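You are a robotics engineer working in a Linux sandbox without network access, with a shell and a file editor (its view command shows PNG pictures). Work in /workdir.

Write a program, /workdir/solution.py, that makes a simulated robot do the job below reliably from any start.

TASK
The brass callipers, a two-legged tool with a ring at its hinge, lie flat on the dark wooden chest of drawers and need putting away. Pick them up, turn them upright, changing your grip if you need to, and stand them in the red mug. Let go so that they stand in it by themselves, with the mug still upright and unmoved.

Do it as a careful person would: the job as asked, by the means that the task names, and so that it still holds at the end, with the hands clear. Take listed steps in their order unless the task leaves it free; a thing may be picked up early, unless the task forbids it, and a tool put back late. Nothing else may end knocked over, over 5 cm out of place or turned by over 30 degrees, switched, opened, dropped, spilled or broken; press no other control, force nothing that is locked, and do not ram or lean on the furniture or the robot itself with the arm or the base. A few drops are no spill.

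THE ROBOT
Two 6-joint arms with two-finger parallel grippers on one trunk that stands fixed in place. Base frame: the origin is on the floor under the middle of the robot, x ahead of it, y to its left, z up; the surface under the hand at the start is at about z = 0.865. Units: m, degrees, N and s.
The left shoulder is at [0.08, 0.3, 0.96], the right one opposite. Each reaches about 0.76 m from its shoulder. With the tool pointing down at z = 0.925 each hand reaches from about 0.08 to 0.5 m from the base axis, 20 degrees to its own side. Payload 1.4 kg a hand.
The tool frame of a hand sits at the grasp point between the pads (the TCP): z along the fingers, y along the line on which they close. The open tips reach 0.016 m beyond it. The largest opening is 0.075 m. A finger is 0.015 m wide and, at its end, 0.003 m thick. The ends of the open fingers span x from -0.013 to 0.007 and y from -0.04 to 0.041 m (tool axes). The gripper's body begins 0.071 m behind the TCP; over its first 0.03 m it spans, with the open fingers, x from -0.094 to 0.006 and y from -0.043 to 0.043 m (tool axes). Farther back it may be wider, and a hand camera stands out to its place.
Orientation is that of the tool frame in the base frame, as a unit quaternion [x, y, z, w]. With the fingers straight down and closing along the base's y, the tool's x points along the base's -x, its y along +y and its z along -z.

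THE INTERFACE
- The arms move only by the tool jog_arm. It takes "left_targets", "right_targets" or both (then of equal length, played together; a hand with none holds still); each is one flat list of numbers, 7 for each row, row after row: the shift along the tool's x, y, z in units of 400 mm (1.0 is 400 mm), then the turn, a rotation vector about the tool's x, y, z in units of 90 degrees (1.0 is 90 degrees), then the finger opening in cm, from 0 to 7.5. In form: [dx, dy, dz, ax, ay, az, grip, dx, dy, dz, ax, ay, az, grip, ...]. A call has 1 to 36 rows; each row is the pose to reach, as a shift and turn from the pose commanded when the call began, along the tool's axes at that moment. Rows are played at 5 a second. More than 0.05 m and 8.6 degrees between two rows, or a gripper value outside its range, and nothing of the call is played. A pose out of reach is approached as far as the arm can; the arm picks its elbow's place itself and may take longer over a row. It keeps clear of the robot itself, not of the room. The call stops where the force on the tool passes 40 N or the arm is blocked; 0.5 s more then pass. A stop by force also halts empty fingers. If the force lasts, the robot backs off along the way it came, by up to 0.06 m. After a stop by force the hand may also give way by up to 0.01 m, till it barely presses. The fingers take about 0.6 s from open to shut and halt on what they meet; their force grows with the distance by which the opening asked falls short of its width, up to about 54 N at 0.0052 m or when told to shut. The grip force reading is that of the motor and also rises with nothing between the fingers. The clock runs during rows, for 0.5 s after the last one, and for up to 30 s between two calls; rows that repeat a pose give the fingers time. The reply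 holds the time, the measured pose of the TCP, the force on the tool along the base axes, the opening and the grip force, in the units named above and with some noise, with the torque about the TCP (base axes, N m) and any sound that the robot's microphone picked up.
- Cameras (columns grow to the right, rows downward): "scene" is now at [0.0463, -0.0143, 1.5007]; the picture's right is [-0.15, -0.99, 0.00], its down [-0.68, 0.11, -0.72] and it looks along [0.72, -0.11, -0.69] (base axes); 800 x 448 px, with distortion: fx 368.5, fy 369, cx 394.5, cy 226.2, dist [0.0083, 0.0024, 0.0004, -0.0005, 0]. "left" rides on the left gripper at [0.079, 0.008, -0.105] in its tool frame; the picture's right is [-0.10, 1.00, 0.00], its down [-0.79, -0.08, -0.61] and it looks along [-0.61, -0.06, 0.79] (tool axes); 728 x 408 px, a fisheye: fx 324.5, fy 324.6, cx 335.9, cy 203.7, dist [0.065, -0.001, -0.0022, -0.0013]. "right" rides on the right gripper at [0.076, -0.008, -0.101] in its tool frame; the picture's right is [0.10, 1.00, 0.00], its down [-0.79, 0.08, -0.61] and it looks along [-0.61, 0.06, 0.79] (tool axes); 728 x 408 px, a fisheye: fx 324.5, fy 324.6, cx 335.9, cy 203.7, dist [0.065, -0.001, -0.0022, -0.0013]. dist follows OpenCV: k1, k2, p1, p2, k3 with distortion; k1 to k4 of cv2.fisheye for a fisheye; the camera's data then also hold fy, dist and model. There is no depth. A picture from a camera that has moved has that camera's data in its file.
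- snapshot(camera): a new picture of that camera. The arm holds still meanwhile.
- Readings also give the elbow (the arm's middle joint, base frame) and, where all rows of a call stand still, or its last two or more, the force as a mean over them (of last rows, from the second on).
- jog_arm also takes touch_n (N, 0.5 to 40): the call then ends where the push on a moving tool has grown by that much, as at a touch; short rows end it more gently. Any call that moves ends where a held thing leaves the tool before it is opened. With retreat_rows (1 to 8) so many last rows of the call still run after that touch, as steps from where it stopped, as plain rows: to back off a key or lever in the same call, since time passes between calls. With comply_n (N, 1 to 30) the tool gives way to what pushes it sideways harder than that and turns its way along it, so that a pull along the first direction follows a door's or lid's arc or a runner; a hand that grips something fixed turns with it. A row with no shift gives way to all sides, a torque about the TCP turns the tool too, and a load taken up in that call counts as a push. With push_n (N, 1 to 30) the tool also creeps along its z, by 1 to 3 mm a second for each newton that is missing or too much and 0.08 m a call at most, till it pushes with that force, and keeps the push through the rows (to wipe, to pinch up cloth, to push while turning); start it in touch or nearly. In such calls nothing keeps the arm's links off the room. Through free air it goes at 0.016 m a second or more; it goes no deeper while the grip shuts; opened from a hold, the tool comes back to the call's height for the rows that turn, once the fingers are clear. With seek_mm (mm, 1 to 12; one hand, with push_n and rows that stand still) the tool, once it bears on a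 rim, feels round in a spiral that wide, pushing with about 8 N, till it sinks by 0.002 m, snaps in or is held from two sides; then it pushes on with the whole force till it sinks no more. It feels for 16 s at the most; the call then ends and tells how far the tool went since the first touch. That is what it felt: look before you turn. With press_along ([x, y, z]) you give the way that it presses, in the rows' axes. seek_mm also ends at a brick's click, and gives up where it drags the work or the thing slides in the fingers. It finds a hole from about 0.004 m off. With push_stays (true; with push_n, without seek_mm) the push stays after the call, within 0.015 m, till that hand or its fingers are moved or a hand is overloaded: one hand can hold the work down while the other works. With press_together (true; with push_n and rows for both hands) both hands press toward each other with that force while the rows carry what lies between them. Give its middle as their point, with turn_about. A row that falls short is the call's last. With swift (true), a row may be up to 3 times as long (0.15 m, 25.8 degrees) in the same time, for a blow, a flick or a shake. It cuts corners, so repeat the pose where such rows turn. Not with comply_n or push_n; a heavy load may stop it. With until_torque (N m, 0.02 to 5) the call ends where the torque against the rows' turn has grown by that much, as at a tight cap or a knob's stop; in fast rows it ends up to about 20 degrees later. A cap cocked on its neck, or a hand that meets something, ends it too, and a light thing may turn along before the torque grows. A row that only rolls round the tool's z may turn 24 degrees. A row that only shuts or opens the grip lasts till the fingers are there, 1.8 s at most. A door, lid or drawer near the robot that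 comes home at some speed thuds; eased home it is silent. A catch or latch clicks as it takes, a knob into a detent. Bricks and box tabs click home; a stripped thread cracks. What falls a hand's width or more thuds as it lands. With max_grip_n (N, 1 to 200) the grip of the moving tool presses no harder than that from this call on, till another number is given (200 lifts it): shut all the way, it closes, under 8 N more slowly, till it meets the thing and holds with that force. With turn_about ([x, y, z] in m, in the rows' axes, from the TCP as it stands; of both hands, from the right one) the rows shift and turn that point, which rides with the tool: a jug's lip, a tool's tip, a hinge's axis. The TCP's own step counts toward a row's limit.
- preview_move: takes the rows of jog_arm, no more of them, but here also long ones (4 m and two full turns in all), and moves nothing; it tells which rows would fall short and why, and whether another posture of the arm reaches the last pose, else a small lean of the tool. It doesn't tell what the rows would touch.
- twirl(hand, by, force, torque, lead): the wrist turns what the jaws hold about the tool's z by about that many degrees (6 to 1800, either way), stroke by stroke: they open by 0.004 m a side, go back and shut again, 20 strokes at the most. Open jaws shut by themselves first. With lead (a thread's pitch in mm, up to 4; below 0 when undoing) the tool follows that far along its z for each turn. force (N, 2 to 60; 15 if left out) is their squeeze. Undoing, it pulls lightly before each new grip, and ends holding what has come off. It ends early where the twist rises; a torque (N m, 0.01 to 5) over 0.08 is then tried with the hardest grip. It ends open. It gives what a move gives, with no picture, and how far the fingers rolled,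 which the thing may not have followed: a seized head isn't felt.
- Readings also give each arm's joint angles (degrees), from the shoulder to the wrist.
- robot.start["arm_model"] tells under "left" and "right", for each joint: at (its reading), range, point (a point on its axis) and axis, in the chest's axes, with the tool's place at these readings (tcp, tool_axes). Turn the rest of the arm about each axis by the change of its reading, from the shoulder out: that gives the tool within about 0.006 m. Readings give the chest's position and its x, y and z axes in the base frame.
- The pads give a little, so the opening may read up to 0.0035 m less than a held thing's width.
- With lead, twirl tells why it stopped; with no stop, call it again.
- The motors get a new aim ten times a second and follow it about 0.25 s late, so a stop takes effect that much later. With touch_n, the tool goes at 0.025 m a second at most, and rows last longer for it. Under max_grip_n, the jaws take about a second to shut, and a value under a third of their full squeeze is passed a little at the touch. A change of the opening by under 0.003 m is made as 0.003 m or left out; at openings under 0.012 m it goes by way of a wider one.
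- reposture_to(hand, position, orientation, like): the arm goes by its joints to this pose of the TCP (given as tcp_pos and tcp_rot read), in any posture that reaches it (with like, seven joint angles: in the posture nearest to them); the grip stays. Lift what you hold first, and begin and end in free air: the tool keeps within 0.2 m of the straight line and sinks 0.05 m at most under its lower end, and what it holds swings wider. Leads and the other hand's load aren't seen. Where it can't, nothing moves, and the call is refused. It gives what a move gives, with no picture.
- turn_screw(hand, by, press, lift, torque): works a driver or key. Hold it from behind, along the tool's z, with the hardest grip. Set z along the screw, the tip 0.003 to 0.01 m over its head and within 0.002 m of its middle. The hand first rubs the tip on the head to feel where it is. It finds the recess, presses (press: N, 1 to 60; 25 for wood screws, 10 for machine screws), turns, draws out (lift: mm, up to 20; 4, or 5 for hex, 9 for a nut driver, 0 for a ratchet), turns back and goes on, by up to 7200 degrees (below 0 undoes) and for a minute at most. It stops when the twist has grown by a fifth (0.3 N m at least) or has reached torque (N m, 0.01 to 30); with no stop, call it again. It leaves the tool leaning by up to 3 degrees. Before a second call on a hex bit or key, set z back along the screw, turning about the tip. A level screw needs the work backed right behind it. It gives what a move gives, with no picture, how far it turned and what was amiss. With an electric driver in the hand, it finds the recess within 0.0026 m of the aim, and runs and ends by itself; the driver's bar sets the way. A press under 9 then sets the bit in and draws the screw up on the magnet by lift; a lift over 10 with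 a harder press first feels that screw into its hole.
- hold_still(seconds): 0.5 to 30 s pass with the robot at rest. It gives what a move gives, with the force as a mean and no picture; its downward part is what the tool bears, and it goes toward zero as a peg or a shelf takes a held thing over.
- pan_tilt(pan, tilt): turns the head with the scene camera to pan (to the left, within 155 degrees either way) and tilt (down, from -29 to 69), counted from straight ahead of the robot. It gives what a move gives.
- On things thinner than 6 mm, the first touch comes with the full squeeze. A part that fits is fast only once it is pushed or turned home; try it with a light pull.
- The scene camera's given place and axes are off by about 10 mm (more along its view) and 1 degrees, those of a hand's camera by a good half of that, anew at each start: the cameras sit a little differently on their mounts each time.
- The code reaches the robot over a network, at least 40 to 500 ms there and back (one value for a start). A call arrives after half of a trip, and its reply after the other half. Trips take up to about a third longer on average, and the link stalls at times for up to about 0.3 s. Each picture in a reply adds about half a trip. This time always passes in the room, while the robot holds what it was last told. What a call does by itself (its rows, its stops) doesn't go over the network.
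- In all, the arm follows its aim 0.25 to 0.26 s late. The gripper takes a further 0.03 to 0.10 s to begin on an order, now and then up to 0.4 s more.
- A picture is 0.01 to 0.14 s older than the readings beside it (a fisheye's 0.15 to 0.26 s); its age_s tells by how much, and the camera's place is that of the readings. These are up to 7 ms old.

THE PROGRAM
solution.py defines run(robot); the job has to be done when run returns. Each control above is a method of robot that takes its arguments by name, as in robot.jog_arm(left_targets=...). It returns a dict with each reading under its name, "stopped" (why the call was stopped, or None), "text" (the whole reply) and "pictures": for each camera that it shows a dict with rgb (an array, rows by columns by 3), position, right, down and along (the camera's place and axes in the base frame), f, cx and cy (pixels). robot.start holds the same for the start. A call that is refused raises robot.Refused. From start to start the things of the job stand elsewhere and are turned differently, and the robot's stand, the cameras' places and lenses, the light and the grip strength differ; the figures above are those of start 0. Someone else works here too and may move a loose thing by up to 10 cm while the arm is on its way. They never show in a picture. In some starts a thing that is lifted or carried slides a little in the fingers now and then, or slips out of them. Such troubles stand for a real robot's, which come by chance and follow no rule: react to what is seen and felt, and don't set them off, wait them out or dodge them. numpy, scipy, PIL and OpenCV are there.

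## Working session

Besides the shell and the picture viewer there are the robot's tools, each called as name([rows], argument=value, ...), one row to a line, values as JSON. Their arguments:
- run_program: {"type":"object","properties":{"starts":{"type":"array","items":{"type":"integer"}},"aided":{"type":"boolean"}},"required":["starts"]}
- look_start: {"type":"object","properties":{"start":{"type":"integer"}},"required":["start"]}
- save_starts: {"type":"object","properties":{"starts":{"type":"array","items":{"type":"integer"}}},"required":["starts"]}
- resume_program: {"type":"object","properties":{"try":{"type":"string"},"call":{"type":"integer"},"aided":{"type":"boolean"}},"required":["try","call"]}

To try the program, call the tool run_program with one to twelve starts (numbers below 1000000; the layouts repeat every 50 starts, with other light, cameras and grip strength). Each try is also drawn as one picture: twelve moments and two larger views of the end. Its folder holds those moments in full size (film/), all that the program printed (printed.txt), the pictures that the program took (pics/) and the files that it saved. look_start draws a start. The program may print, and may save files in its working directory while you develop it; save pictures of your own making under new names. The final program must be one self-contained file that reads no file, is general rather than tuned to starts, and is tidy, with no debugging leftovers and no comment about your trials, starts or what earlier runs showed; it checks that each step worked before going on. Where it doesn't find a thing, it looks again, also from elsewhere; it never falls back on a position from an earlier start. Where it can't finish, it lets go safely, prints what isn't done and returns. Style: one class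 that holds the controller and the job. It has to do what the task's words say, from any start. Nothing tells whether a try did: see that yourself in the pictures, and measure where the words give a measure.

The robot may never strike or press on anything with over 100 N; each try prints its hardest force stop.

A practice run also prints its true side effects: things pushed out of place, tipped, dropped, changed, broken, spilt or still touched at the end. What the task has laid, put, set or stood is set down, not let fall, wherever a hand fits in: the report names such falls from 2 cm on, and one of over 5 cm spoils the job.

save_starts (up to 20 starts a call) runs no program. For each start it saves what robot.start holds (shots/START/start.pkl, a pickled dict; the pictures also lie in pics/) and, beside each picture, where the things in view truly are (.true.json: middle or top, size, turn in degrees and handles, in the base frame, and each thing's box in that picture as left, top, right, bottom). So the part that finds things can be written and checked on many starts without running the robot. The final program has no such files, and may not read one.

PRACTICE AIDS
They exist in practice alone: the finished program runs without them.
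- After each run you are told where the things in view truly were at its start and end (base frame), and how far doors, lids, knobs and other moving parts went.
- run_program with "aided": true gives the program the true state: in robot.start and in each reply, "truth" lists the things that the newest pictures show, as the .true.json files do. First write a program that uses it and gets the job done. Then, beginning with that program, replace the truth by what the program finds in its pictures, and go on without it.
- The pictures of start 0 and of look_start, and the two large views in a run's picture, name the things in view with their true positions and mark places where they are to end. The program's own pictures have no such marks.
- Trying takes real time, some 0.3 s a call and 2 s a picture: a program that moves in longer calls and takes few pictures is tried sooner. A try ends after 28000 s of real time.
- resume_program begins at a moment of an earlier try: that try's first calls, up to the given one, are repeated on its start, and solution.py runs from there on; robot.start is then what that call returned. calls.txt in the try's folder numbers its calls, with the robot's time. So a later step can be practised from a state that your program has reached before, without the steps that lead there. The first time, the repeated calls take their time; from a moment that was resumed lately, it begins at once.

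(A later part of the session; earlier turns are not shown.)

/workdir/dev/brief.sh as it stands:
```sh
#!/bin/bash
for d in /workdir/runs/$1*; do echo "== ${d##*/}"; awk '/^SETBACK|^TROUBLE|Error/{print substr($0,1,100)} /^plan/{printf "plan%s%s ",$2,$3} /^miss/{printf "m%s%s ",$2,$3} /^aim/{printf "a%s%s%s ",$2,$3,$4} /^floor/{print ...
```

run_program(starts=[101,103,105,108,109,110,113,115,117,122,125,127], aided=true)

```text
start 101: the program ran to its end; ended at 169 s after 108 calls; force stops 0; side effects: none; picture: runs/020_start101/film.png
truly, at the start (base frame, m): brass map callipers middle [0.573, -0.12, 0.872], turned -90.0 degrees; red mug top [0.442, 0.122, 0.872], turned -179.0 degrees; magnifying glass middle [0.49, -0.32, 0.874], turned -90.0 degrees; mug middle [0.424, 0.122, 0.912], turned -179.0 degrees; plan chest paper drawer middle [0.528, -0.29, 0.754], slid to 0.0 (shut 0.0, open 0.344); book middle [0.602, 0.303, 0.9], turned -90.0 degrees; book middle [0.606, 0.332, 0.901], turned -90.0 degrees; book middle [0.612, 0.393, 0.911], turned -90.0 degrees; wax tin middle [0.48, -0.52, 0.876], turned -90.0 degrees; book middle [0.63, 0.363, 0.918], turned -90.0 degrees; book middle [0.607, 0.447, 0.893], turned -90.0 degrees; book middle [0.635, 0.419, 0.914], turned -90.0 degrees; book middle [0.61, 0.473, 0.891], turned -90.0 degrees; plan chest prints drawer middle [0.528, -0.29, 0.632], slid to 0.0 (shut 0.0, open 0.344); book middle [0.625, 0.491, 0.911], turned -90.0 degrees; book middle [0.613, 0.507, 0.901], turned -90.0 degrees
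truly, at the end (base frame, m): brass map callipers middle [0.457, 0.144, 0.956], turned -36.0 degrees; red mug top [0.442, 0.122, 0.872], turned -179.0 degrees; magnifying glass middle [0.49, -0.32, 0.874], turned -90.0 degrees; wax tin middle [0.48, -0.52, 0.876], turned -90.0 degrees; mug middle [0.424, 0.122, 0.912], turned -179.0 degrees; plan chest paper drawer middle [0.528, -0.29, 0.754], slid to 0.0 (shut 0.0, open 0.344); book middle [0.602, 0.303, 0.9], turned -90.0 degrees; book middle [0.606, 0.332, 0.901], turned -90.0 degrees; book middle [0.612, 0.393, 0.911], turned -90.0 degrees; book middle [0.607, 0.447, 0.893], turned -90.0 degrees; duster middle [0.48, -0.65, 0.88]; book middle [0.63, 0.363, 0.918], turned -90.0 degrees; book middle [0.61, 0.473, 0.891], turned -90.0 degrees; book middle [0.635, 0.419, 0.914], turned -90.0 degrees; book middle [0.613, 0.507, 0.901], turned -90.0 degrees; book middle [0.625, 0.491, 0.911], turned -90.0 degrees
truly, parts that move: plan chest paper drawer slides from 0 (shut) to 344 (open) mm: 0 at the start, 0 to 0 on the way, 0 at the end; plan chest prints drawer slides from 0 (shut) to 344 (open) mm: 0 at the start, 0 to 0 on the way, 0 at the end; thread drawer slides from 0 (shut) to 104 (open) mm: 0 at the start, 0 to 0 on the way, 0 at the end; wax drawer slides from 0 (shut) to 104 (open) mm: -0 at the start, -0 to -0 on the way, -0 at the end; corners drawer slides from 0 (shut) to 104 (open) mm: -0 at the start, -0 to -0 on the way, -0 at the end; chalk drawer slides from 0 (shut) to 104 (open) mm: -0 at the start, -0 to -0 on the way, -0 at the end
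Setback: the callipers are not where they were seen
The callipers stand in the mug.

start 103: the program ran to its end; ended at 132 s after 106 calls; force stops 0; side effects: none; picture: runs/020_start103/film.png
truly, at the start (base frame, m): brass map callipers middle [0.623, -0.12, 0.872], turned -90.0 degrees; red mug top [0.564, 0.09, 0.872], turned -103.0 degrees; magnifying glass middle [0.54, -0.32, 0.874], turned -90.0 degrees; plan chest paper drawer middle [0.578, -0.29, 0.754], slid to 0.0 (shut 0.0, open 0.344); book middle [0.652, 0.303, 0.9], turned -90.0 degrees; wax tin middle [0.53, -0.52, 0.876], turned -90.0 degrees; book middle [0.656, 0.332, 0.901], turned -90.0 degrees; mug middle [0.56, 0.073, 0.912], turned -103.0 degrees; book middle [0.662, 0.393, 0.911], turned -90.0 degrees; book middle [0.68, 0.363, 0.918], turned -90.0 degrees; book middle [0.657, 0.447, 0.893], turned -90.0 degrees; plan chest prints drawer middle [0.578, -0.29, 0.632], slid to 0.0 (shut 0.0, open 0.344); book middle [0.685, 0.419, 0.914], turned -90.0 degrees; book middle [0.66, 0.473, 0.891], turned -90.0 degrees; book middle [0.663, 0.507, 0.901], turned -90.0 degrees; book middle [0.675, 0.491, 0.911], turned -90.0 degrees
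truly, at the end (base frame, m): brass map callipers middle [0.586, 0.117, 0.952], turned -106.0 degrees; red mug top [0.565, 0.09, 0.872], turned -104.0 degrees; magnifying glass middle [0.54, -0.32, 0.874], turned -90.0 degrees; wax tin middle [0.53, -0.52, 0.876], turned -90.0 degrees; book middle [0.652, 0.303, 0.9], turned -90.0 degrees; plan chest paper drawer middle [0.578, -0.29, 0.754], slid to 0.0 (shut 0.0, open 0.344); book middle [0.656, 0.332, 0.901], turned -90.0 degrees; book middle [0.662, 0.393, 0.911], turned -90.0 degrees; duster middle [0.53, -0.65, 0.88]; mug middle [0.561, 0.073, 0.912], turned -104.0 degrees; book middle [0.657, 0.447, 0.893], turned -90.0 degrees; book middle [0.68, 0.363, 0.918], turned -90.0 degrees; book middle [0.66, 0.473, 0.891], turned -90.0 degrees; book middle [0.685, 0.419, 0.914], turned -90.0 degrees; book middle [0.663, 0.507, 0.901], turned -90.0 degrees; book middle [0.675, 0.491, 0.911], turned -90.0 degrees
truly, parts that move: plan chest paper drawer slides from 0 (shut) to 344 (open) mm: 0 at the start, 0 to 0 on the way, 0 at the end; plan chest prints drawer slides from 0 (shut) to 344 (open) mm: 0 at the start, 0 to 0 on the way, 0 at the end; plan chest railways drawer slides from 0 (shut) to 344 (open) mm: 0 at the start, 0 to 0 on the way, 0 at the end; thread drawer slides from 0 (shut) to 104 (open) mm: 0 at the start, 0 to 0 on the way, 0 at the end; wax drawer slides from 0 (shut) to 104 (open) mm: -0 at the start, -0 to -0 on the way, -0 at the end; corners drawer slides from 0 (shut) to 104 (open) mm: -0 at the start, -0 to -0 on the way, -0 at the end; chalk drawer slides from 0 (shut) to 104 (open) mm: -0 at the start, -0 to -0 on the way, -0 at the end; screws drawer slides from 0 (shut) to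 104 (open) mm: 0 at the start, 0 to 0 on the way, 0 at the end
Setback: stopped in row 6 (right hand): the held thing left the tool; the commanded pose is now the measured one
The callipers stand in the mug.

start 105: the program ran to its end; ended at 139 s after 93 calls; force stops 0; side effects: none; picture: runs/020_start105/film.png
truly, at the start (base frame, m): brass map callipers middle [0.573, -0.07, 0.872], turned -90.0 degrees; red mug top [0.518, 0.141, 0.872], turned -156.0 degrees; magnifying glass middle [0.49, -0.27, 0.874], turned -90.0 degrees; wax tin middle [0.48, -0.47, 0.876], turned -90.0 degrees; plan chest paper drawer middle [0.528, -0.24, 0.754], slid to 0.0 (shut 0.0, open 0.344); mug middle [0.502, 0.134, 0.912], turned -156.0 degrees; book middle [0.602, 0.353, 0.9], turned -90.0 degrees; book middle [0.606, 0.382, 0.901], turned -90.0 degrees; book middle [0.612, 0.443, 0.911], turned -90.0 degrees; book middle [0.63, 0.413, 0.918], turned -90.0 degrees; polishing pad middle [0.63, -0.47, 0.88]; book middle [0.607, 0.497, 0.893], turned -90.0 degrees; plan chest prints drawer middle [0.528, -0.24, 0.632], slid to 0.0 (shut 0.0, open 0.344); book middle [0.635, 0.469, 0.914], turned -90.0 degrees; duster middle [0.48, -0.6, 0.88]; book middle [0.61, 0.523, 0.891], turned -90.0 degrees
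truly, at the end (base frame, m): brass map callipers middle [0.524, 0.167, 0.956], turned -14.0 degrees; red mug top [0.518, 0.141, 0.872], turned -155.0 degrees; magnifying glass middle [0.49, -0.27, 0.874], turned -90.0 degrees; wax tin middle [0.48, -0.47, 0.876], turned -90.0 degrees; mug middle [0.502, 0.134, 0.912], turned -155.0 degrees; duster middle [0.48, -0.6, 0.88]; book middle [0.602, 0.353, 0.9], turned -90.0 degrees; book middle [0.606, 0.382, 0.901], turned -90.0 degrees; book middle [0.612, 0.443, 0.911], turned -90.0 degrees; plan chest paper drawer middle [0.528, -0.24, 0.754], slid to 0.0 (shut 0.0, open 0.344); book middle [0.63, 0.413, 0.918], turned -90.0 degrees; book middle [0.607, 0.497, 0.893], turned -90.0 degrees; book middle [0.61, 0.523, 0.891], turned -90.0 degrees; book middle [0.635, 0.469, 0.914], turned -90.0 degrees; polishing pad middle [0.63, -0.47, 0.88]; book middle [0.613, 0.557, 0.901], turned -90.0 degrees
truly, parts that move: plan chest paper drawer slides from 0 (shut) to 344 (open) mm: 0 at the start, 0 to 0 on the way, 0 at the end; plan chest prints drawer slides from 0 (shut) to 344 (open) mm: 0 at the start, 0 to 0 on the way, 0 at the end; wax drawer slides from 0 (shut) to 104 (open) mm: -0 at the start, -0 to -0 on the way, -0 at the end; thread drawer slides from 0 (shut) to 104 (open) mm: 0 at the start, 0 to 0 on the way, 0 at the end; corners drawer slides from 0 (shut) to 104 (open) mm: -0 at the start, -0 to -0 on the way, -0 at the end; chalk drawer slides from 0 (shut) to 104 (open) mm: -0 at the start, -0 to -0 on the way, -0 at the end
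Setback: the callipers are not where they were seen
The callipers stand in the mug.

start 108: the program ran to its end; ended at 177 s after 102 calls; force stops 0; side effects: none; picture: runs/020_start108/film.png
truly, at the start (base frame, m): brass map callipers middle [0.573, -0.02, 0.872], turned -90.0 degrees; red mug top [0.541, 0.143, 0.872], turned 102.0 degrees; magnifying glass middle [0.49, -0.22, 0.874], turned -90.0 degrees; wax tin middle [0.48, -0.42, 0.876], turned -90.0 degrees; plan chest paper drawer middle [0.528, -0.19, 0.754], slid to 0.0 (shut 0.0, open 0.344); polishing pad middle [0.63, -0.42, 0.88]; duster middle [0.48, -0.55, 0.88]; mug middle [0.537, 0.161, 0.912], turned 102.0 degrees; plan chest prints drawer middle [0.528, -0.19, 0.632], slid to 0.0 (shut 0.0, open 0.344); book middle [0.602, 0.403, 0.9], turned -90.0 degrees; book middle [0.606, 0.432, 0.901], turned -90.0 degrees; book middle [0.612, 0.493, 0.911], turned -90.0 degrees; book middle [0.63, 0.463, 0.918], turned -90.0 degrees; wax drawer middle [0.726, -0.3, 1.071], slid to -0.0 (shut 0.0, open 0.104); book middle [0.607, 0.547, 0.893], turned -90.0 degrees; book middle [0.635, 0.519, 0.914], turned -90.0 degrees
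truly, at the end (base frame, m): brass map callipers middle [0.559, 0.162, 0.956], turned -42.0 degrees; red mug top [0.541, 0.143, 0.872], turned 102.0 degrees; wax tin middle [0.48, -0.42, 0.876], turned -90.0 degrees; magnifying glass middle [0.49, -0.22, 0.874], turned -90.0 degrees; duster middle [0.48, -0.55, 0.88]; book middle [0.602, 0.403, 0.9], turned -90.0 degrees; mug middle [0.537, 0.16, 0.912], turned 102.0 degrees; book middle [0.606, 0.432, 0.901], turned -90.0 degrees; book middle [0.612, 0.493, 0.911], turned -90.0 degrees; plan chest paper drawer middle [0.528, -0.19, 0.754], slid to 0.0 (shut 0.0, open 0.344); polishing pad middle [0.63, -0.42, 0.88]; book middle [0.63, 0.463, 0.918], turned -90.0 degrees; book middle [0.607, 0.547, 0.893], turned -90.0 degrees; book middle [0.635, 0.519, 0.914], turned -90.0 degrees; book middle [0.61, 0.573, 0.891], turned -90.0 degrees
truly, parts that move: plan chest paper drawer slides from 0 (shut) to 344 (open) mm: 0 at the start, 0 to 0 on the way, 0 at the end; plan chest prints drawer slides from 0 (shut) to 344 (open) mm: 0 at the start, 0 to 0 on the way, 0 at the end; wax drawer slides from 0 (shut) to 104 (open) mm: -0 at the start, -0 to -0 on the way, -0 at the end; cord drawer slides from 0 (shut) to 104 (open) mm: -0 at the start, -0 to -0 on the way, -0 at the end; thread drawer slides from 0 (shut) to 104 (open) mm: 0 at the start, 0 to 0 on the way, 0 at the end; corners drawer slides from 0 (shut) to 104 (open) mm: -0 at the start, -0 to -0 on the way, -0 at the end; chalk drawer slides from 0 (shut) to 104 (open) mm: -0 at the start, -0 to -0 on the way, -0 at the end; plan chest railways drawer slides from 0 (shut) to 344 (open) mm: 0 at the start, 0 to 0 on the way, 0 at the end
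Setback: the callipers are not where they were seen
The callipers stand in the mug.

start 109: the program ran to its end; ended at 318 s after 204 calls; force stops 0; side effects: none; picture: runs/020_start109/film.png
truly, at the start (base frame, m): brass map callipers middle [0.623, -0.07, 0.872], turned -90.0 degrees; red mug top [0.493, 0.176, 0.872], turned 36.0 degrees; magnifying glass middle [0.54, -0.27, 0.874], turned -90.0 degrees; mug middle [0.507, 0.187, 0.912], turned 36.0 degrees; wax tin middle [0.53, -0.47, 0.876], turned -90.0 degrees; plan chest paper drawer middle [0.578, -0.24, 0.754], slid to 0.0 (shut 0.0, open 0.344); book middle [0.652, 0.353, 0.9], turned -90.0 degrees; book middle [0.656, 0.382, 0.901], turned -90.0 degrees; book middle [0.662, 0.443, 0.911], turned -90.0 degrees; book middle [0.68, 0.413, 0.918], turned -90.0 degrees; plan chest prints drawer middle [0.578, -0.24, 0.632], slid to 0.0 (shut 0.0, open 0.344); book middle [0.657, 0.497, 0.893], turned -90.0 degrees; duster middle [0.53, -0.6, 0.88]; polishing pad middle [0.68, -0.47, 0.88]; book middle [0.685, 0.469, 0.914], turned -90.0 degrees; book middle [0.66, 0.523, 0.891], turned -90.0 degrees
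truly, at the end (base frame, m): brass map callipers middle [0.509, 0.197, 0.956], turned -37.0 degrees; red mug top [0.493, 0.176, 0.872], turned 36.0 degrees; magnifying glass middle [0.54, -0.27, 0.874], turned -90.0 degrees; mug middle [0.507, 0.187, 0.912], turned 36.0 degrees; wax tin middle [0.53, -0.47, 0.876], turned -90.0 degrees; duster middle [0.53, -0.6, 0.88]; book middle [0.652, 0.353, 0.9], turned -90.0 degrees; book middle [0.656, 0.382, 0.901], turned -90.0 degrees; plan chest paper drawer middle [0.578, -0.24, 0.754], slid to 0.0 (shut 0.0, open 0.344); book middle [0.662, 0.443, 0.911], turned -90.0 degrees; book middle [0.68, 0.413, 0.918], turned -90.0 degrees; book middle [0.657, 0.497, 0.893], turned -90.0 degrees
truly, parts that move: plan chest paper drawer slides from 0 (shut) to 344 (open) mm: 0 at the start, 0 to 0 on the way, 0 at the end; plan chest prints drawer slides from 0 (shut) to 344 (open) mm: 0 at the start, 0 to 0 on the way, 0 at the end; plan chest railways drawer slides from 0 (shut) to 344 (open) mm: 0 at the start, 0 to 0 on the way, 0 at the end; wax drawer slides from 0 (shut) to 104 (open) mm: -0 at the start, -0 to -0 on the way, -0 at the end; thread drawer slides from 0 (shut) to 104 (open) mm: 0 at the start, 0 to 0 on the way, 0 at the end; corners drawer slides from 0 (shut) to 104 (open) mm: -0 at the start, -0 to -0 on the way, -0 at the end; chalk drawer slides from 0 (shut) to 104 (open) mm: -0 at the start, -0 to -0 on the way, -0 at the end; screws drawer slides from 0 (shut) to 104 (open) mm: 0 at the start, 0 to 0 on the way, 0 at the end
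Setback: the right arm fell short
Setback: the callipers are not where they were seen
Setback: the mug is out of reach
The callipers stand in the mug.

start 110: the program ran to its end; ended at 183 s after 93 calls; force stops 0; side effects: none; picture: runs/020_start110/film.png
truly, at the start (base frame, m): brass map callipers middle [0.573, -0.02, 0.872], turned -90.0 degrees; red mug top [0.492, 0.163, 0.872], turned -4.0 degrees; magnifying glass middle [0.49, -0.22, 0.874], turned -90.0 degrees; wax tin middle [0.48, -0.42, 0.876], turned -90.0 degrees; plan chest paper drawer middle [0.528, -0.19, 0.754], slid to 0.0 (shut 0.0, open 0.344); mug middle [0.51, 0.162, 0.912], turned -4.0 degrees; duster middle [0.48, -0.55, 0.88]; polishing pad middle [0.63, -0.42, 0.88]; plan chest prints drawer middle [0.528, -0.19, 0.632], slid to 0.0 (shut 0.0, open 0.344); book middle [0.602, 0.403, 0.9], turned -90.0 degrees; book middle [0.606, 0.432, 0.901], turned -90.0 degrees; book middle [0.612, 0.493, 0.911], turned -90.0 degrees; book middle [0.63, 0.463, 0.918], turned -90.0 degrees; wax drawer middle [0.726, -0.3, 1.071], slid to -0.0 (shut 0.0, open 0.104); book middle [0.607, 0.547, 0.893], turned -90.0 degrees; book middle [0.635, 0.519, 0.914], turned -90.0 degrees
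truly, at the end (base frame, m): brass map callipers middle [0.498, 0.189, 0.956], turned -14.0 degrees; red mug top [0.492, 0.163, 0.872], turned -4.0 degrees; wax tin middle [0.48, -0.42, 0.876], turned -90.0 degrees; magnifying glass middle [0.49, -0.22, 0.874], turned -90.0 degrees; duster middle [0.48, -0.55, 0.88]; mug middle [0.51, 0.162, 0.912], turned -4.0 degrees; book middle [0.602, 0.403, 0.9], turned -90.0 degrees; book middle [0.606, 0.432, 0.901], turned -90.0 degrees; book middle [0.612, 0.493, 0.911], turned -90.0 degrees; polishing pad middle [0.63, -0.42, 0.88]; book middle [0.63, 0.463, 0.918], turned -90.0 degrees; plan chest paper drawer middle [0.528, -0.19, 0.754], slid to 0.0 (shut 0.0, open 0.344); book middle [0.607, 0.547, 0.893], turned -90.0 degrees; book middle [0.635, 0.519, 0.914], turned -90.0 degrees; book middle [0.61, 0.573, 0.891], turned -90.0 degrees; book middle [0.625, 0.591, 0.911], turned -90.0 degrees
truly, parts that move: plan chest paper drawer slides from 0 (shut) to 344 (open) mm: 0 at the start, 0 to 0 on the way, 0 at the end; plan chest prints drawer slides from 0 (shut) to 344 (open) mm: 0 at the start, 0 to 0 on the way, 0 at the end; wax drawer slides from 0 (shut) to 104 (open) mm: -0 at the start, -0 to -0 on the way, -0 at the end; cord drawer slides from 0 (shut) to 104 (open) mm: -0 at the start, -0 to -0 on the way, -0 at the end; thread drawer slides from 0 (shut) to 104 (open) mm: 0 at the start, 0 to 0 on the way, 0 at the end; corners drawer slides from 0 (shut) to 104 (open) mm: -0 at the start, -0 to -0 on the way, -0 at the end; chalk drawer slides from 0 (shut) to 104 (open) mm: -0 at the start, -0 to -0 on the way, -0 at the end; screws drawer slides from 0 (shut) to 104 (open) mm: 0 at the start,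 0 to 0 on the way, 0 at the end
Setback: the right arm fell short
The callipers stand in the mug.

start 113: the program ran to its end; ended at 151 s after 111 calls; force stops 0; side effects: none; picture: runs/020_start113/film.png
truly, at the start (base frame, m): brass map callipers middle [0.573, -0.12, 0.872], turned -90.0 degrees; red mug top [0.48, 0.121, 0.872], turned -143.0 degrees; magnifying glass middle [0.49, -0.32, 0.874], turned -90.0 degrees; plan chest paper drawer middle [0.528, -0.29, 0.754], slid to 0.0 (shut 0.0, open 0.344); mug middle [0.466, 0.11, 0.912], turned -143.0 degrees; book middle [0.602, 0.303, 0.9], turned -90.0 degrees; book middle [0.606, 0.332, 0.901], turned -90.0 degrees; wax tin middle [0.48, -0.52, 0.876], turned -90.0 degrees; book middle [0.612, 0.393, 0.911], turned -90.0 degrees; book middle [0.63, 0.363, 0.918], turned -90.0 degrees; book middle [0.607, 0.447, 0.893], turned -90.0 degrees; book middle [0.635, 0.419, 0.914], turned -90.0 degrees; book middle [0.61, 0.473, 0.891], turned -90.0 degrees; plan chest prints drawer middle [0.528, -0.29, 0.632], slid to 0.0 (shut 0.0, open 0.344); book middle [0.625, 0.491, 0.911], turned -90.0 degrees; book middle [0.613, 0.507, 0.901], turned -90.0 degrees
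truly, at the end (base frame, m): brass map callipers middle [0.48, 0.147, 0.956], turned -1.0 degrees; red mug top [0.48, 0.121, 0.872], turned -143.0 degrees; magnifying glass middle [0.49, -0.32, 0.874], turned -90.0 degrees; wax tin middle [0.48, -0.52, 0.876], turned -90.0 degrees; mug middle [0.466, 0.11, 0.912], turned -143.0 degrees; book middle [0.602, 0.303, 0.9], turned -90.0 degrees; book middle [0.606, 0.332, 0.901], turned -90.0 degrees; plan chest paper drawer middle [0.528, -0.29, 0.754], slid to 0.0 (shut 0.0, open 0.344); book middle [0.612, 0.393, 0.911], turned -90.0 degrees; book middle [0.607, 0.447, 0.893], turned -90.0 degrees; book middle [0.63, 0.363, 0.918], turned -90.0 degrees; duster middle [0.48, -0.65, 0.88]; book middle [0.61, 0.473, 0.891], turned -90.0 degrees; book middle [0.635, 0.419, 0.914], turned -90.0 degrees; book middle [0.613, 0.507, 0.901], turned -90.0 degrees; book middle [0.625, 0.491, 0.911], turned -90.0 degrees
truly, parts that move: plan chest paper drawer slides from 0 (shut) to 344 (open) mm: 0 at the start, 0 to 0 on the way, 0 at the end; plan chest prints drawer slides from 0 (shut) to 344 (open) mm: 0 at the start, 0 to 0 on the way, 0 at the end; thread drawer slides from 0 (shut) to 104 (open) mm: 0 at the start, 0 to 0 on the way, 0 at the end; wax drawer slides from 0 (shut) to 104 (open) mm: -0 at the start, -0 to -0 on the way, -0 at the end; corners drawer slides from 0 (shut) to 104 (open) mm: -0 at the start, -0 to -0 on the way, -0 at the end; screws drawer slides from 0 (shut) to 104 (open) mm: 0 at the start, 0 to 0 on the way, 0 at the end; chalk drawer slides from 0 (shut) to 104 (open) mm: -0 at the start, -0 to -0 on the way, -0 at the end; bands drawer slides from 0 (shut) to 104 (open) mm: -0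 at the start, -0 to -0 on the way, -0 at the end
Setback: stopped in row 4 (right hand): the held thing left the tool; the commanded pose is now the measured one
The callipers stand in the mug.

start 115: the program ran to its end; ended at 121 s after 93 calls; force stops 0; side effects: none; picture: runs/020_start115/film.png
truly, at the start (base frame, m): brass map callipers middle [0.623, -0.02, 0.872], turned -90.0 degrees; red mug top [0.462, 0.169, 0.872], turned -79.0 degrees; mug middle [0.465, 0.151, 0.912], turned -79.0 degrees; magnifying glass middle [0.54, -0.22, 0.874], turned -90.0 degrees; wax tin middle [0.53, -0.42, 0.876], turned -90.0 degrees; plan chest paper drawer middle [0.578, -0.19, 0.754], slid to 0.0 (shut 0.0, open 0.344); book middle [0.652, 0.403, 0.9], turned -90.0 degrees; duster middle [0.53, -0.55, 0.88]; book middle [0.656, 0.432, 0.901], turned -90.0 degrees; polishing pad middle [0.68, -0.42, 0.88]; book middle [0.68, 0.463, 0.918], turned -90.0 degrees; book middle [0.662, 0.493, 0.911], turned -90.0 degrees; plan chest prints drawer middle [0.578, -0.19, 0.632], slid to 0.0 (shut 0.0, open 0.344); book middle [0.657, 0.547, 0.893], turned -90.0 degrees; book middle [0.685, 0.519, 0.914], turned -90.0 degrees; book middle [0.66, 0.573, 0.891], turned -90.0 degrees
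truly, at the end (base frame, m): brass map callipers middle [0.485, 0.182, 0.956], turned -61.0 degrees; red mug top [0.462, 0.169, 0.872], turned -79.0 degrees; mug middle [0.465, 0.151, 0.912], turned -79.0 degrees; wax tin middle [0.53, -0.42, 0.876], turned -90.0 degrees; magnifying glass middle [0.54, -0.22, 0.874], turned -90.0 degrees; duster middle [0.53, -0.55, 0.88]; book middle [0.652, 0.403, 0.9], turned -90.0 degrees; book middle [0.656, 0.432, 0.901], turned -90.0 degrees; book middle [0.662, 0.493, 0.911], turned -90.0 degrees; plan chest paper drawer middle [0.578, -0.19, 0.754], slid to 0.0 (shut 0.0, open 0.344); book middle [0.68, 0.463, 0.918], turned -90.0 degrees; polishing pad middle [0.68, -0.42, 0.88]
truly, parts that move: plan chest paper drawer slides from 0 (shut) to 344 (open) mm: 0 at the start, 0 to 0 on the way, 0 at the end; plan chest prints drawer slides from 0 (shut) to 344 (open) mm: 0 at the start, 0 to 0 on the way, 0 at the end; wax drawer slides from 0 (shut) to 104 (open) mm: -0 at the start, -0 to -0 on the way, -0 at the end; plan chest railways drawer slides from 0 (shut) to 344 (open) mm: 0 at the start, 0 to 0 on the way, 0 at the end; thread drawer slides from 0 (shut) to 104 (open) mm: 0 at the start, 0 to 0 on the way, 0 at the end; cord drawer slides from 0 (shut) to 104 (open) mm: -0 at the start, -0 to -0 on the way, -0 at the end; corners drawer slides from 0 (shut) to 104 (open) mm: -0 at the start, -0 to -0 on the way, -0 at the end; chalk drawer slides from 0 (shut) to 104 (open) mm: -0 at the start, -0 to -0 on the way, -0 at the end
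The callipers stand in the mug.

start 117: the program ran to its end; ended at 129 s after 83 calls; force stops 0; side effects: none; picture: runs/020_start117/film.png
truly, at the start (base frame, m): brass map callipers middle [0.523, -0.07, 0.872], turned -90.0 degrees; red mug top [0.371, 0.166, 0.872], turned -126.0 degrees; magnifying glass middle [0.44, -0.27, 0.874], turned -90.0 degrees; mug middle [0.36, 0.152, 0.912], turned -126.0 degrees; wax tin middle [0.43, -0.47, 0.876], turned -90.0 degrees; plan chest paper drawer middle [0.478, -0.24, 0.754], slid to 0.0 (shut 0.0, open 0.344); book middle [0.552, 0.353, 0.9], turned -90.0 degrees; book middle [0.556, 0.382, 0.901], turned -90.0 degrees; book middle [0.562, 0.443, 0.911], turned -90.0 degrees; book middle [0.58, 0.413, 0.918], turned -90.0 degrees; plan chest prints drawer middle [0.478, -0.24, 0.632], slid to 0.0 (shut 0.0, open 0.344); book middle [0.557, 0.497, 0.893], turned -90.0 degrees; polishing pad middle [0.58, -0.47, 0.88]; duster middle [0.43, -0.6, 0.88]; book middle [0.585, 0.469, 0.914], turned -90.0 degrees; book middle [0.56, 0.523, 0.891], turned -90.0 degrees
truly, at the end (base frame, m): brass map callipers middle [0.365, 0.192, 0.956], turned 14.0 degrees; red mug top [0.371, 0.166, 0.872], turned -126.0 degrees; magnifying glass middle [0.44, -0.27, 0.874], turned -90.0 degrees; wax tin middle [0.43, -0.47, 0.876], turned -90.0 degrees; mug middle [0.36, 0.151, 0.912], turned -126.0 degrees; book middle [0.552, 0.353, 0.9], turned -90.0 degrees; book middle [0.556, 0.382, 0.901], turned -90.0 degrees; duster middle [0.43, -0.6, 0.88]; book middle [0.562, 0.443, 0.911], turned -90.0 degrees; book middle [0.58, 0.413, 0.918], turned -90.0 degrees; plan chest paper drawer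 middle [0.478, -0.24, 0.754], slid to 0.0 (shut 0.0, open 0.344); book middle [0.557, 0.497, 0.893], turned -90.0 degrees; book middle [0.585, 0.469, 0.914], turned -90.0 degrees; book middle [0.56, 0.523, 0.891], turned -90.0 degrees; polishing pad middle [0.58, -0.47, 0.88]; book middle [0.575, 0.541, 0.911], turned -90.0 degrees
truly, parts that move: plan chest paper drawer slides from 0 (shut) to 344 (open) mm: 0 at the start, 0 to 0 on the way, 0 at the end; plan chest prints drawer slides from 0 (shut) to 344 (open) mm: 0 at the start, 0 to 0 on the way, 0 at the end; thread drawer slides from 0 (shut) to 104 (open) mm: 0 at the start, 0 to 0 on the way, 0 at the end; corners drawer slides from 0 (shut) to 104 (open) mm: -0 at the start, -0 to -0 on the way, -0 at the end; wax drawer slides from 0 (shut) to 104 (open) mm: -0 at the start, -0 to -0 on the way, -0 at the end; chalk drawer slides from 0 (shut) to 104 (open) mm: -0 at the start, -0 to -0 on the way, -0 at the end; screws drawer slides from 0 (shut) to 104 (open) mm: 0 at the start, 0 to 0 on the way, 0 at the end
The callipers stand in the mug.

start 122: the program ran to its end; ended at 555 s after 422 calls; force stops 0; side effects: red mug tipped; map callipers on the floor; red mug was pushed out of place; picture: runs/020_start122/film.png
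truly, at the start (base frame, m): brass map callipers middle [0.623, -0.07, 0.872], turned -90.0 degrees; mug middle [0.461, 0.178, 0.912], turned -103.0 degrees; magnifying glass middle [0.54, -0.27, 0.874], turned -90.0 degrees; wax tin middle [0.53, -0.47, 0.876], turned -90.0 degrees; plan chest paper drawer middle [0.578, -0.24, 0.754], slid to 0.0 (shut 0.0, open 0.344); book middle [0.652, 0.353, 0.9], turned -90.0 degrees; book middle [0.656, 0.382, 0.901], turned -90.0 degrees; book middle [0.662, 0.443, 0.911], turned -90.0 degrees; book middle [0.68, 0.413, 0.918], turned -90.0 degrees; plan chest prints drawer middle [0.578, -0.24, 0.632], slid to 0.0 (shut 0.0, open 0.344); book middle [0.657, 0.497, 0.893], turned -90.0 degrees; duster middle [0.53, -0.6, 0.88]; polishing pad middle [0.68, -0.47, 0.88]; book middle [0.685, 0.469, 0.914], turned -90.0 degrees; book middle [0.66, 0.523, 0.891], turned -90.0 degrees; book middle [0.675, 0.541, 0.911], turned -90.0 degrees
truly, at the end (base frame, m): brass map callipers middle [0.449, 0.414, 0.005], turned -28.0 degrees; red mug top [0.184, 0.211, 0.038], turned 141.0 degrees; magnifying glass middle [0.54, -0.27, 0.874], turned -90.0 degrees; wax tin middle [0.53, -0.47, 0.876], turned -90.0 degrees; duster middle [0.53, -0.6, 0.88]; book middle [0.652, 0.353, 0.9], turned -90.0 degrees; book middle [0.656, 0.382, 0.901], turned -90.0 degrees; plan chest paper drawer middle [0.578, -0.24, 0.754], slid to 0.0 (shut 0.0, open 0.344); book middle [0.662, 0.443, 0.911], turned -90.0 degrees; book middle [0.68, 0.413, 0.918], turned -90.0 degrees; book middle [0.657, 0.497, 0.893], turned -90.0 degrees
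truly, parts that move: plan chest paper drawer slides from 0 (shut) to 344 (open) mm: 0 at the start, 0 to 0 on the way, 0 at the end; plan chest prints drawer slides from 0 (shut) to 344 (open) mm: 0 at the start, 0 to 0 on the way, 0 at the end; plan chest railways drawer slides from 0 (shut) to 344 (open) mm: 0 at the start, 0 to 0 on the way, 0 at the end; wax drawer slides from 0 (shut) to 104 (open) mm: -0 at the start, -0 to -0 on the way, -0 at the end; thread drawer slides from 0 (shut) to 104 (open) mm: 0 at the start, 0 to 0 on the way, 0 at the end; cord drawer slides from 0 (shut) to 104 (open) mm: -0 at the start, -0 to -0 on the way, -0 at the end; corners drawer slides from 0 (shut) to 104 (open) mm: -0 at the start, -0 to -0 on the way, -0 at the end; chalk drawer slides from 0 (shut) to 104 (open) mm: -0 at the start, -0 to -0 on the way, -0 at the end
Setback: stopped in row 5 (right hand): the held thing left the tool; the commanded pose is now the measured one
Setback: stopped in row 10 (right hand): the held thing left the tool; the commanded pose is now the measured one
Setback: the mug is out of reach
Setback: the tips could not be brought over the mug
Setback: the tips could not be brought over the mug
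Setback: the tips could not be brought over the mug
Setback: stopped in row 8 (left hand): the held thing left the tool; the commanded pose is now the measured one
Setback: no way to bring the callipers within reach
Setback: the mug or the callipers are not to be seen
Setback: the mug or the callipers are not to be seen
Setback: the mug or the callipers are not to be seen
Setback: no way to bring the callipers within reach
Setback: the mug or the callipers are not to be seen
Not done: the callipers were not seen standing in the mug.

start 125: the program ran to its end; ended at 125 s after 84 calls; force stops 0; side effects: none; picture: runs/020_start125/film.png
truly, at the start (base frame, m): brass map callipers middle [0.623, -0.07, 0.872], turned -90.0 degrees; red mug top [0.479, 0.171, 0.872], turned 4.0 degrees; magnifying glass middle [0.54, -0.27, 0.874], turned -90.0 degrees; mug middle [0.497, 0.172, 0.912], turned 4.0 degrees; wax tin middle [0.53, -0.47, 0.876], turned -90.0 degrees; plan chest paper drawer middle [0.578, -0.24, 0.754], slid to 0.0 (shut 0.0, open 0.344); book middle [0.652, 0.353, 0.9], turned -90.0 degrees; book middle [0.656, 0.382, 0.901], turned -90.0 degrees; book middle [0.662, 0.443, 0.911], turned -90.0 degrees; book middle [0.68, 0.413, 0.918], turned -90.0 degrees; plan chest prints drawer middle [0.578, -0.24, 0.632], slid to 0.0 (shut 0.0, open 0.344); duster middle [0.53, -0.6, 0.88]; book middle [0.657, 0.497, 0.893], turned -90.0 degrees; polishing pad middle [0.68, -0.47, 0.88]; book middle [0.685, 0.469, 0.914], turned -90.0 degrees; book middle [0.66, 0.523, 0.891], turned -90.0 degrees
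truly, at the end (base frame, m): brass map callipers middle [0.483, 0.197, 0.956], turned -9.0 degrees; red mug top [0.479, 0.171, 0.872], turned 5.0 degrees; mug middle [0.497, 0.172, 0.912], turned 5.0 degrees; magnifying glass middle [0.54, -0.27, 0.874], turned -90.0 degrees; wax tin middle [0.53, -0.47, 0.876], turned -90.0 degrees; duster middle [0.53, -0.6, 0.88]; book middle [0.652, 0.353, 0.9], turned -90.0 degrees; book middle [0.656, 0.382, 0.901], turned -90.0 degrees; plan chest paper drawer middle [0.578, -0.24, 0.754], slid to 0.0 (shut 0.0, open 0.344); book middle [0.662, 0.443, 0.911], turned -90.0 degrees; book middle [0.68, 0.413, 0.918], turned -90.0 degrees; book middle [0.657, 0.497, 0.893], turned -90.0 degrees
truly, parts that move: plan chest paper drawer slides from 0 (shut) to 344 (open) mm: 0 at the start, 0 to 0 on the way, 0 at the end; plan chest prints drawer slides from 0 (shut) to 344 (open) mm: 0 at the start, 0 to 0 on the way, 0 at the end; plan chest railways drawer slides from 0 (shut) to 344 (open) mm: 0 at the start, 0 to 0 on the way, 0 at the end; wax drawer slides from 0 (shut) to 104 (open) mm: -0 at the start, -0 to -0 on the way, -0 at the end; thread drawer slides from 0 (shut) to 104 (open) mm: 0 at the start, 0 to 0 on the way, 0 at the end; corners drawer slides from 0 (shut) to 104 (open) mm: -0 at the start, -0 to -0 on the way, -0 at the end; chalk drawer slides from 0 (shut) to 104 (open) mm: -0 at the start, -0 to -0 on the way, -0 at the end; screws drawer slides from 0 (shut) to 104 (open) mm: 0 at the start, 0 to 0 on the way, 0 at the end
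The callipers stand in the mug.

start 127: the program ran to its end; ended at 110 s after 83 calls; force stops 0; side effects: none; picture: runs/020_start127/film.png
truly, at the start (base frame, m): brass map callipers middle [0.573, -0.07, 0.872], turned -90.0 degrees; red mug top [0.563, 0.046, 0.872], turned 97.0 degrees; magnifying glass middle [0.49, -0.27, 0.874], turned -90.0 degrees; wax tin middle [0.48, -0.47, 0.876], turned -90.0 degrees; plan chest paper drawer middle [0.528, -0.24, 0.754], slid to 0.0 (shut 0.0, open 0.344); book middle [0.602, 0.353, 0.9], turned -90.0 degrees; book middle [0.606, 0.382, 0.901], turned -90.0 degrees; book middle [0.612, 0.443, 0.911], turned -90.0 degrees; book middle [0.63, 0.413, 0.918], turned -90.0 degrees; polishing pad middle [0.63, -0.47, 0.88]; book middle [0.607, 0.497, 0.893], turned -90.0 degrees; plan chest prints drawer middle [0.528, -0.24, 0.632], slid to 0.0 (shut 0.0, open 0.344); book middle [0.635, 0.469, 0.914], turned -90.0 degrees; mug middle [0.561, 0.064, 0.912], turned 97.0 degrees; book middle [0.61, 0.523, 0.891], turned -90.0 degrees; duster middle [0.48, -0.6, 0.88]
truly, at the end (base frame, m): brass map callipers middle [0.583, 0.063, 0.956], turned -49.0 degrees; red mug top [0.563, 0.046, 0.872], turned 97.0 degrees; magnifying glass middle [0.49, -0.27, 0.874], turned -90.0 degrees; wax tin middle [0.48, -0.47, 0.876], turned -90.0 degrees; duster middle [0.48, -0.6, 0.88]; book middle [0.602, 0.353, 0.9], turned -90.0 degrees; book middle [0.606, 0.382, 0.901], turned -90.0 degrees; book middle [0.612, 0.443, 0.911], turned -90.0 degrees; plan chest paper drawer middle [0.528, -0.24, 0.754], slid to 0.0 (shut 0.0, open 0.344); book middle [0.63, 0.413, 0.918], turned -90.0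 degrees; book middle [0.607, 0.497, 0.893], turned -90.0 degrees; book middle [0.61, 0.523, 0.891], turned -90.0 degrees; book middle [0.635, 0.469, 0.914], turned -90.0 degrees; polishing pad middle [0.63, -0.47, 0.88]; book middle [0.613, 0.557, 0.901], turned -90.0 degrees; book middle [0.625, 0.541, 0.911], turned -90.0 degrees
truly, parts that move: plan chest paper drawer slides from 0 (shut) to 344 (open) mm: 0 at the start, 0 to 0 on the way, 0 at the end; plan chest prints drawer slides from 0 (shut) to 344 (open) mm: 0 at the start, 0 to 0 on the way, 0 at the end; wax drawer slides from 0 (shut) to 104 (open) mm: -0 at the start, -0 to -0 on the way, -0 at the end; thread drawer slides from 0 (shut) to 104 (open) mm: 0 at the start, 0 to 0 on the way, 0 at the end; corners drawer slides from 0 (shut) to 104 (open) mm: -0 at the start, -0 to -0 on the way, -0 at the end; chalk drawer slides from 0 (shut) to 104 (open) mm: -0 at the start, -0 to -0 on the way, -0 at the end; plan chest railways drawer slides from 0 (shut) to 344 (open) mm: 0 at the start, 0 to 0 on the way, 0 at the end; screws drawer slides from 0 (shut) to 104 (open) mm: 0 at the start, 0 to 0 on the way, 0 at the end
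The callipers stand in the mug.
```

```bash
cd /workdir; dev/brief.sh 020_start122; grep -v '^mug\|^edge\|^standing' runs/020_start122/log.txt | awk '/^SETBACK/{n++} n>=2' | cut -c1-140 | head -110
```

```text
== 020_start122
st0.486 plan3.481(right, st0.484 m[2.9,0.7, SETBACK stopped in row 5 (right hand): the held thing left the tool; the commanded pose is now the m
st0.484 m[2.1,-1.1, SETBACK stopped in row 10 (right hand): the held thing left the tool; the commanded pose is now the 
st0.481 plan1.433(right, st0.477 m[5.0,0.2, m[1.3,1.2, a[11.8,4.5,36.6]mm SETBACK the mug is out of reach
plan3.601(right, m[3.8,-0.6, SETBACK the tips could not be brought over the mug
m[4.2,1.8, m[2.0,0.4, SETBACK the tips could not be brought over the mug
m[4.2,-1.1, m[2.4,2.2, SETBACK the tips could not be brought over the mug
m[5.3,0.8, m[1.4,1.3, SETBACK stopped in row 8 (left hand): the held thing left the tool; the commanded pose is now the me
SETBACK no way to bring the callipers within reach
SETBACK the mug or the callipers are not to be seen
SETBACK the mug or the callipers are not to be seen
SETBACK the mug or the callipers are not to be seen
SETBACK no way to bring the callipers within reach
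SETBACK the mug or the callipers are not to be seen

SETBACK stopped in row 10 (right hand): the held thing left the tool; the commanded pose is now the measured one
#60 t86 r at 490 -140 1069.8 lag 0 0 0 r0.1 g0.0 
#61 t88 r at 491 -140 1069.8 lag 0 -0 0 r0.0 g46.2 
#62 t89 r at 491 -140 1092.2 lag 1 -1 -8 r0.8 g46.2 
#63 t92 r at 252 -361 989.4 lag 3 -1 -1 r0.8 g46.2 
#64 snap scene [0.557, -0.066, 0.87] y-29 t90 [0.465, 0.195]
lying 0.490 [0.5792, -0.0228, 0.87] 60.686 0.934
plan 1.433 (right, [-90.0, 20.0, 0.0]mm, 0, 14) [[0.5792, -0.0228], [0.5792, -0.0228], [0.5042, -0.1278]] [60.7, 60.7] edge 0.409
#65 t100 r at 517 -136 966.2 lag -0 -4 4 r0.9 g34.3 
#66 snap scene [0.557, -0.066, 0.87] y-29 t90 [0.465, 0.195]
#67 snap right [0.557, -0.066, 0.87] y-29 t90 [0.465, 0.195]
inspect 0.730 [0.5844, -0.0193, 0.8781] [0.5, -1.9, 1.6] 0.996
agree [3.0, 2.3, 0.0]mm 1.584
#68 t102 r at 518 -97 904.7 lag -1 -3 5 r0.6 g34.3 
#69 t103 r at 520 -92 901.9 lag 2 -2 7 r0.8 g34.3 
#70 t104 r at 517 -93 893.0 lag 1 -2 -0 r0.2 g34.3 
#71 t105 r at 518 -93 893.5 lag 0 -2 -5 r0.7 g34.3 
#72 snap right [0.557, -0.066, 0.87] y-29 t90 [0.465, 0.195]
follow 0.890 [0.5792, -0.0192, 0.8791] [-2.2, 0.9, 4.2]mm [-0.0057, -0.7049, -0.4285] 0.849
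#73 t106 r at 516 -93 892.6 lag 1 -3 -6 r0.9 g34.3 
#74 t108 r at 515 -93 887.8 lag 0 -3 11 r0.4 g34.2 
#75 t109 r at 515 -93 887.5 lag 0 -3 15 r0.5 g34.3 
#76 t110 r at 515 -94 887.6 lag -0 -3 5 r0.4 g34.3 
#77 t112 r at 517 -92 887.9 lag 2 -2 5 r0.5 g7.8 
#78 t116 r at 451 -190 887.1 lag 8 7 5 r2.0 g7.8 
#79 t117 r at 443 -197 887.1 lag 8 7 5 r2.0 g7.8 
#80 t118 r at 440 -197 887.5 lag -1 2 2 r0.7 g7.8 
#81 t120 r at 440 -198 887.6 lag -1 1 2 r0.7 g27.9 
#82 t121 r at 438 -199 909.2 lag -3 0 -7 r1.0 g27.9 
#83 t122 r at 439 -199 935.8 lag -2 0 -6 r1.0 g27.9 
#84 t125 r at 251 -360 993.0 lag 1 -1 3 r0.6 g27.9 
#85 snap scene [0.482, -0.164, 0.87] y-28 t90 [0.465, 0.195]
lying 0.450 [0.5056, -0.1202, 0.87] 62.265 0.908
#86 t129 r at 455 -214 943.4 lag -2 -3 3 r0.7 g45.9 
#87 snap scene [0.482, -0.164, 0.87] y-28 t90 [0.465, 0.195]
#88 snap right [0.482, -0.164, 0.87] y-28 t90 None
inspect 0.550 [0.5044, -0.1202, 0.872] [0.2, -1.3, 2.0] 0.991
agree [-1.9, -0.8, 0.0]mm 1.984
#89 t131 r at 500 -122 903.7 lag -0 0 5 r0.8 g45.9 
#90 t132 r at 500 -123 897.9 lag -0 0 4 r0.6 g45.9 
#91 snap right [0.482, -0.164, 0.87] y-28 t90 None
follow 0.550 [0.5021, -0.1197, 0.8702] [-0.6, 0.8, -0.3]mm [1.3966, -0.5337, 0.2145] 0.523
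#92 t134 r at 500 -122 898.1 lag 0 -0 5 r0.7 g45.9 
#93 t135 r at 502 -121 885.9 lag 2 1 14 r0.9 g45.7 
#94 t136 r at 502 -122 885.6 lag 2 0 18 r1.0 g45.7 
#95 t137 r at 501 -124 887.8 lag 1 -2 7 r0.6 g45.9 
#96 snap right [0.482, -0.164, 0.87] y-28 t90 None
follow 0.500 [0.5002, -0.1262, 0.8753] [-1.8, -6.5, -1.8]mm [0.9229, -0.4792, -0.2864] 0.481
miss [5.0, 0.2, 0.8]mm
#97 t138 r at 501 -123 906.5 lag 1 -1 6 r0.6 g45.9 
#98 t139 r at 496 -129 897.2 lag -1 0 -6 r1.3 g45.9 
#99 t140 r at 498 -129 904.0 lag -0 1 -4 r0.9 g45.9 
#100 snap right [0.482, -0.164, 0.87] y-28 t90 None
follow 0.540 [0.5033, -0.1245, 0.8747] [3.0, 1.7, -0.6]mm [0.1159, 0.0626, -0.2899] 0.526
#101 t142 r at 499 -129 905.9 lag -1 -0 -2 r0.6 g45.9 
#102 t143 r at 501 -128 888.0 lag 0 1 2 r0.3 g45.9 
#103 t144 r at 500 -127 887.5 lag -0 1 6 r0.2 g45.7 
#104 t145 r at 500 -127 887.6 lag -0 1 2 r0.2 g45.7 
#105 snap right [0.482, -0.164, 0.87] y-28 t90 None
follow 0.560 [0.501, -0.1252, 0.8754] [-2.3, -0.7, -1.7]mm [0.2497, -0.0806, 0.2598] 0.486
miss [1.3, 1.2, 1.4]mm
#106 t147 r at 500 -128 887.6 lag -0 1 2 r0.4 g20.6 
#107 t149 r at 500 -128 937.5 lag -1 1 2 r0.4 g20.6 
#108 snap right [0.482, -0.165, 0.92] y-29 t89 None
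gripped [0.2, -0.4, 0.2]mm [-0.826, 0.1687, 1.2066] 0.512
#109 t153 r at 503 -130 1057.0 lag 2 -1 2 r0.4 g20.6 
#110 snap right [0.512, -0.127, 1.008] y-28 t14 [0.465, 0.195]
gripped [1.9, -0.3, 1.5]mm [-1.1, -3.3, 1.1] 0.383
#111 t156 r at 481 216 1135.9 lag -1 -3 3 r0.5 g20.6 
posts (((85, 42), (80, 42), (75, 42)), ((40, 42), (45, 42), (50, 33)))
#112 snap right [0.495, 0.217, 1.074] y-65 t15 None
gripped [1.3, 0.3, 1.0]mm [-0.9454, -0.2791, 1.2316] 0.468
#113 snap scene [0.495, 0.217, 1.074] y-65 t15 None
#114 t160 l at 394 332 1036.7 lag -2 -1 -2 r0.7 g75.0 
#115 snap left [0.495, 0.217, 1.074] y-65 t15 [0.465, 0.195]
held left [13.0, 7.8, -15.2]mm [-6.2, 0.8, 1.6] 0.578
#116 t163 l at 211 274 1084.3 lag -2 -3 -1 r0.3 g75.0 
#117 snap left [0.495, 0.217, 1.073] y-65 t15 [0.465, 0.195]
held left [4.0, 12.0, -20.4]mm [-1.9, 5.1, 2.3] 0.779
aim [11.8, 4.5, 36.6]mm error [10.2, 12.4, -11.7]mm lean [0.1771, 0.0875, 0.9803]
#118 t164 r at 475 211 1110.0 lag 2 2 -20 r2.4 g20.6 
#119 t166 r at 476 208 1114.3 lag 1 2 -16 r2.0 g20.6 
#120 snap right [0.49, 0.208, 1.052] y-65 t17 [0.465, 0.195]
gripped [1.6, 0.1, 1.2]mm [-0.8266, 0.6425, 1.2171] 0.469
#121 snap scene [0.49, 0.208, 1.052] y-65 t17 [0.465, 0.195]
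held scene [12.2, -25.2, -4.0]mm [-2.6, -1.3, 0.7] 0.000
SETBACK the mug is out of reach
#122 t168 l at 247 357 991.5 lag -2 -3 2 r0.5 g75.0 
#123 t171 r at 496 -124 917.4 lag -4 3 -0 r0.9 g20.6 ['heard: thud']
#124 t173 r at 499 -123 904.8 lag -1 4 7 r1.0 g20.6 
#125 t174 r at 500 -124 900.9 lag -0 4 7 r1.0 g20.4 
#126 t175 r at 500 -124 897.6 lag 0 4 8 r1.1 g20.4 
#127 t176 r at 499 -124 892.1 lag -1 3 7 r0.8 g20.2 
#128 t177 r at 500 -125 889.1 lag 0 3 8 r0.9 g20.2 
#129 t178 r at 500 -125 887.1 lag 0 3 10 r1.0 g20.2 
#130 t179 r at 501 -124 886.8 lag 1 3 13 r1.0 g20.2 
#131 t180 r at 498 -126 887.5 lag -2 2 6 r0.6 g20.2 
#132 t181 r at 498 -126 889.1 lag -1 1 3 r0.6 g20.2 
#133 t183 r at 499 -125 890.0 lag 0 1 4 r0.6 g46.2 
#134 t184 r at 500 -125 919.7 lag 1 1 4 r0.7 g46.2 
#135 t187 r at 252 -360 991.2 lag 3 -0 1 r0.5 g46.2 
#136 snap scene [0.477, -0.159, 0.87] y-35 t90 None
lying 0.440 [0.5021, -0.1185, 0.87] 55.375 0.936
plan 3.601 (right, [-90.0, -20.0, 0.0]mm, 0, 14) [[0.5021, -0.1185], [0.485, -0.1432], [0.5021, 0.1215]] [55.4, 45.4] edge 0.410
#137 t192 r at 441 -207 943.5 lag -2 -3 3 r0.9 g34.3 
#138 snap scene [0.477, -0.159, 0.87] y-35 t90 None
#139 snap right [0.477, -0.159, 0.87] y-35 t90 [0.184, 0.211]
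inspect 0.690 [0.5028, -0.1175, 0.8739] [0.3, -1.9, 1.9] 0.992
agree [-0.7, -0.0, 0.0]mm 1.961
#140 t194 r at 468 -208 902.8 lag 2 -0 5 r0.9 g34.3 
```

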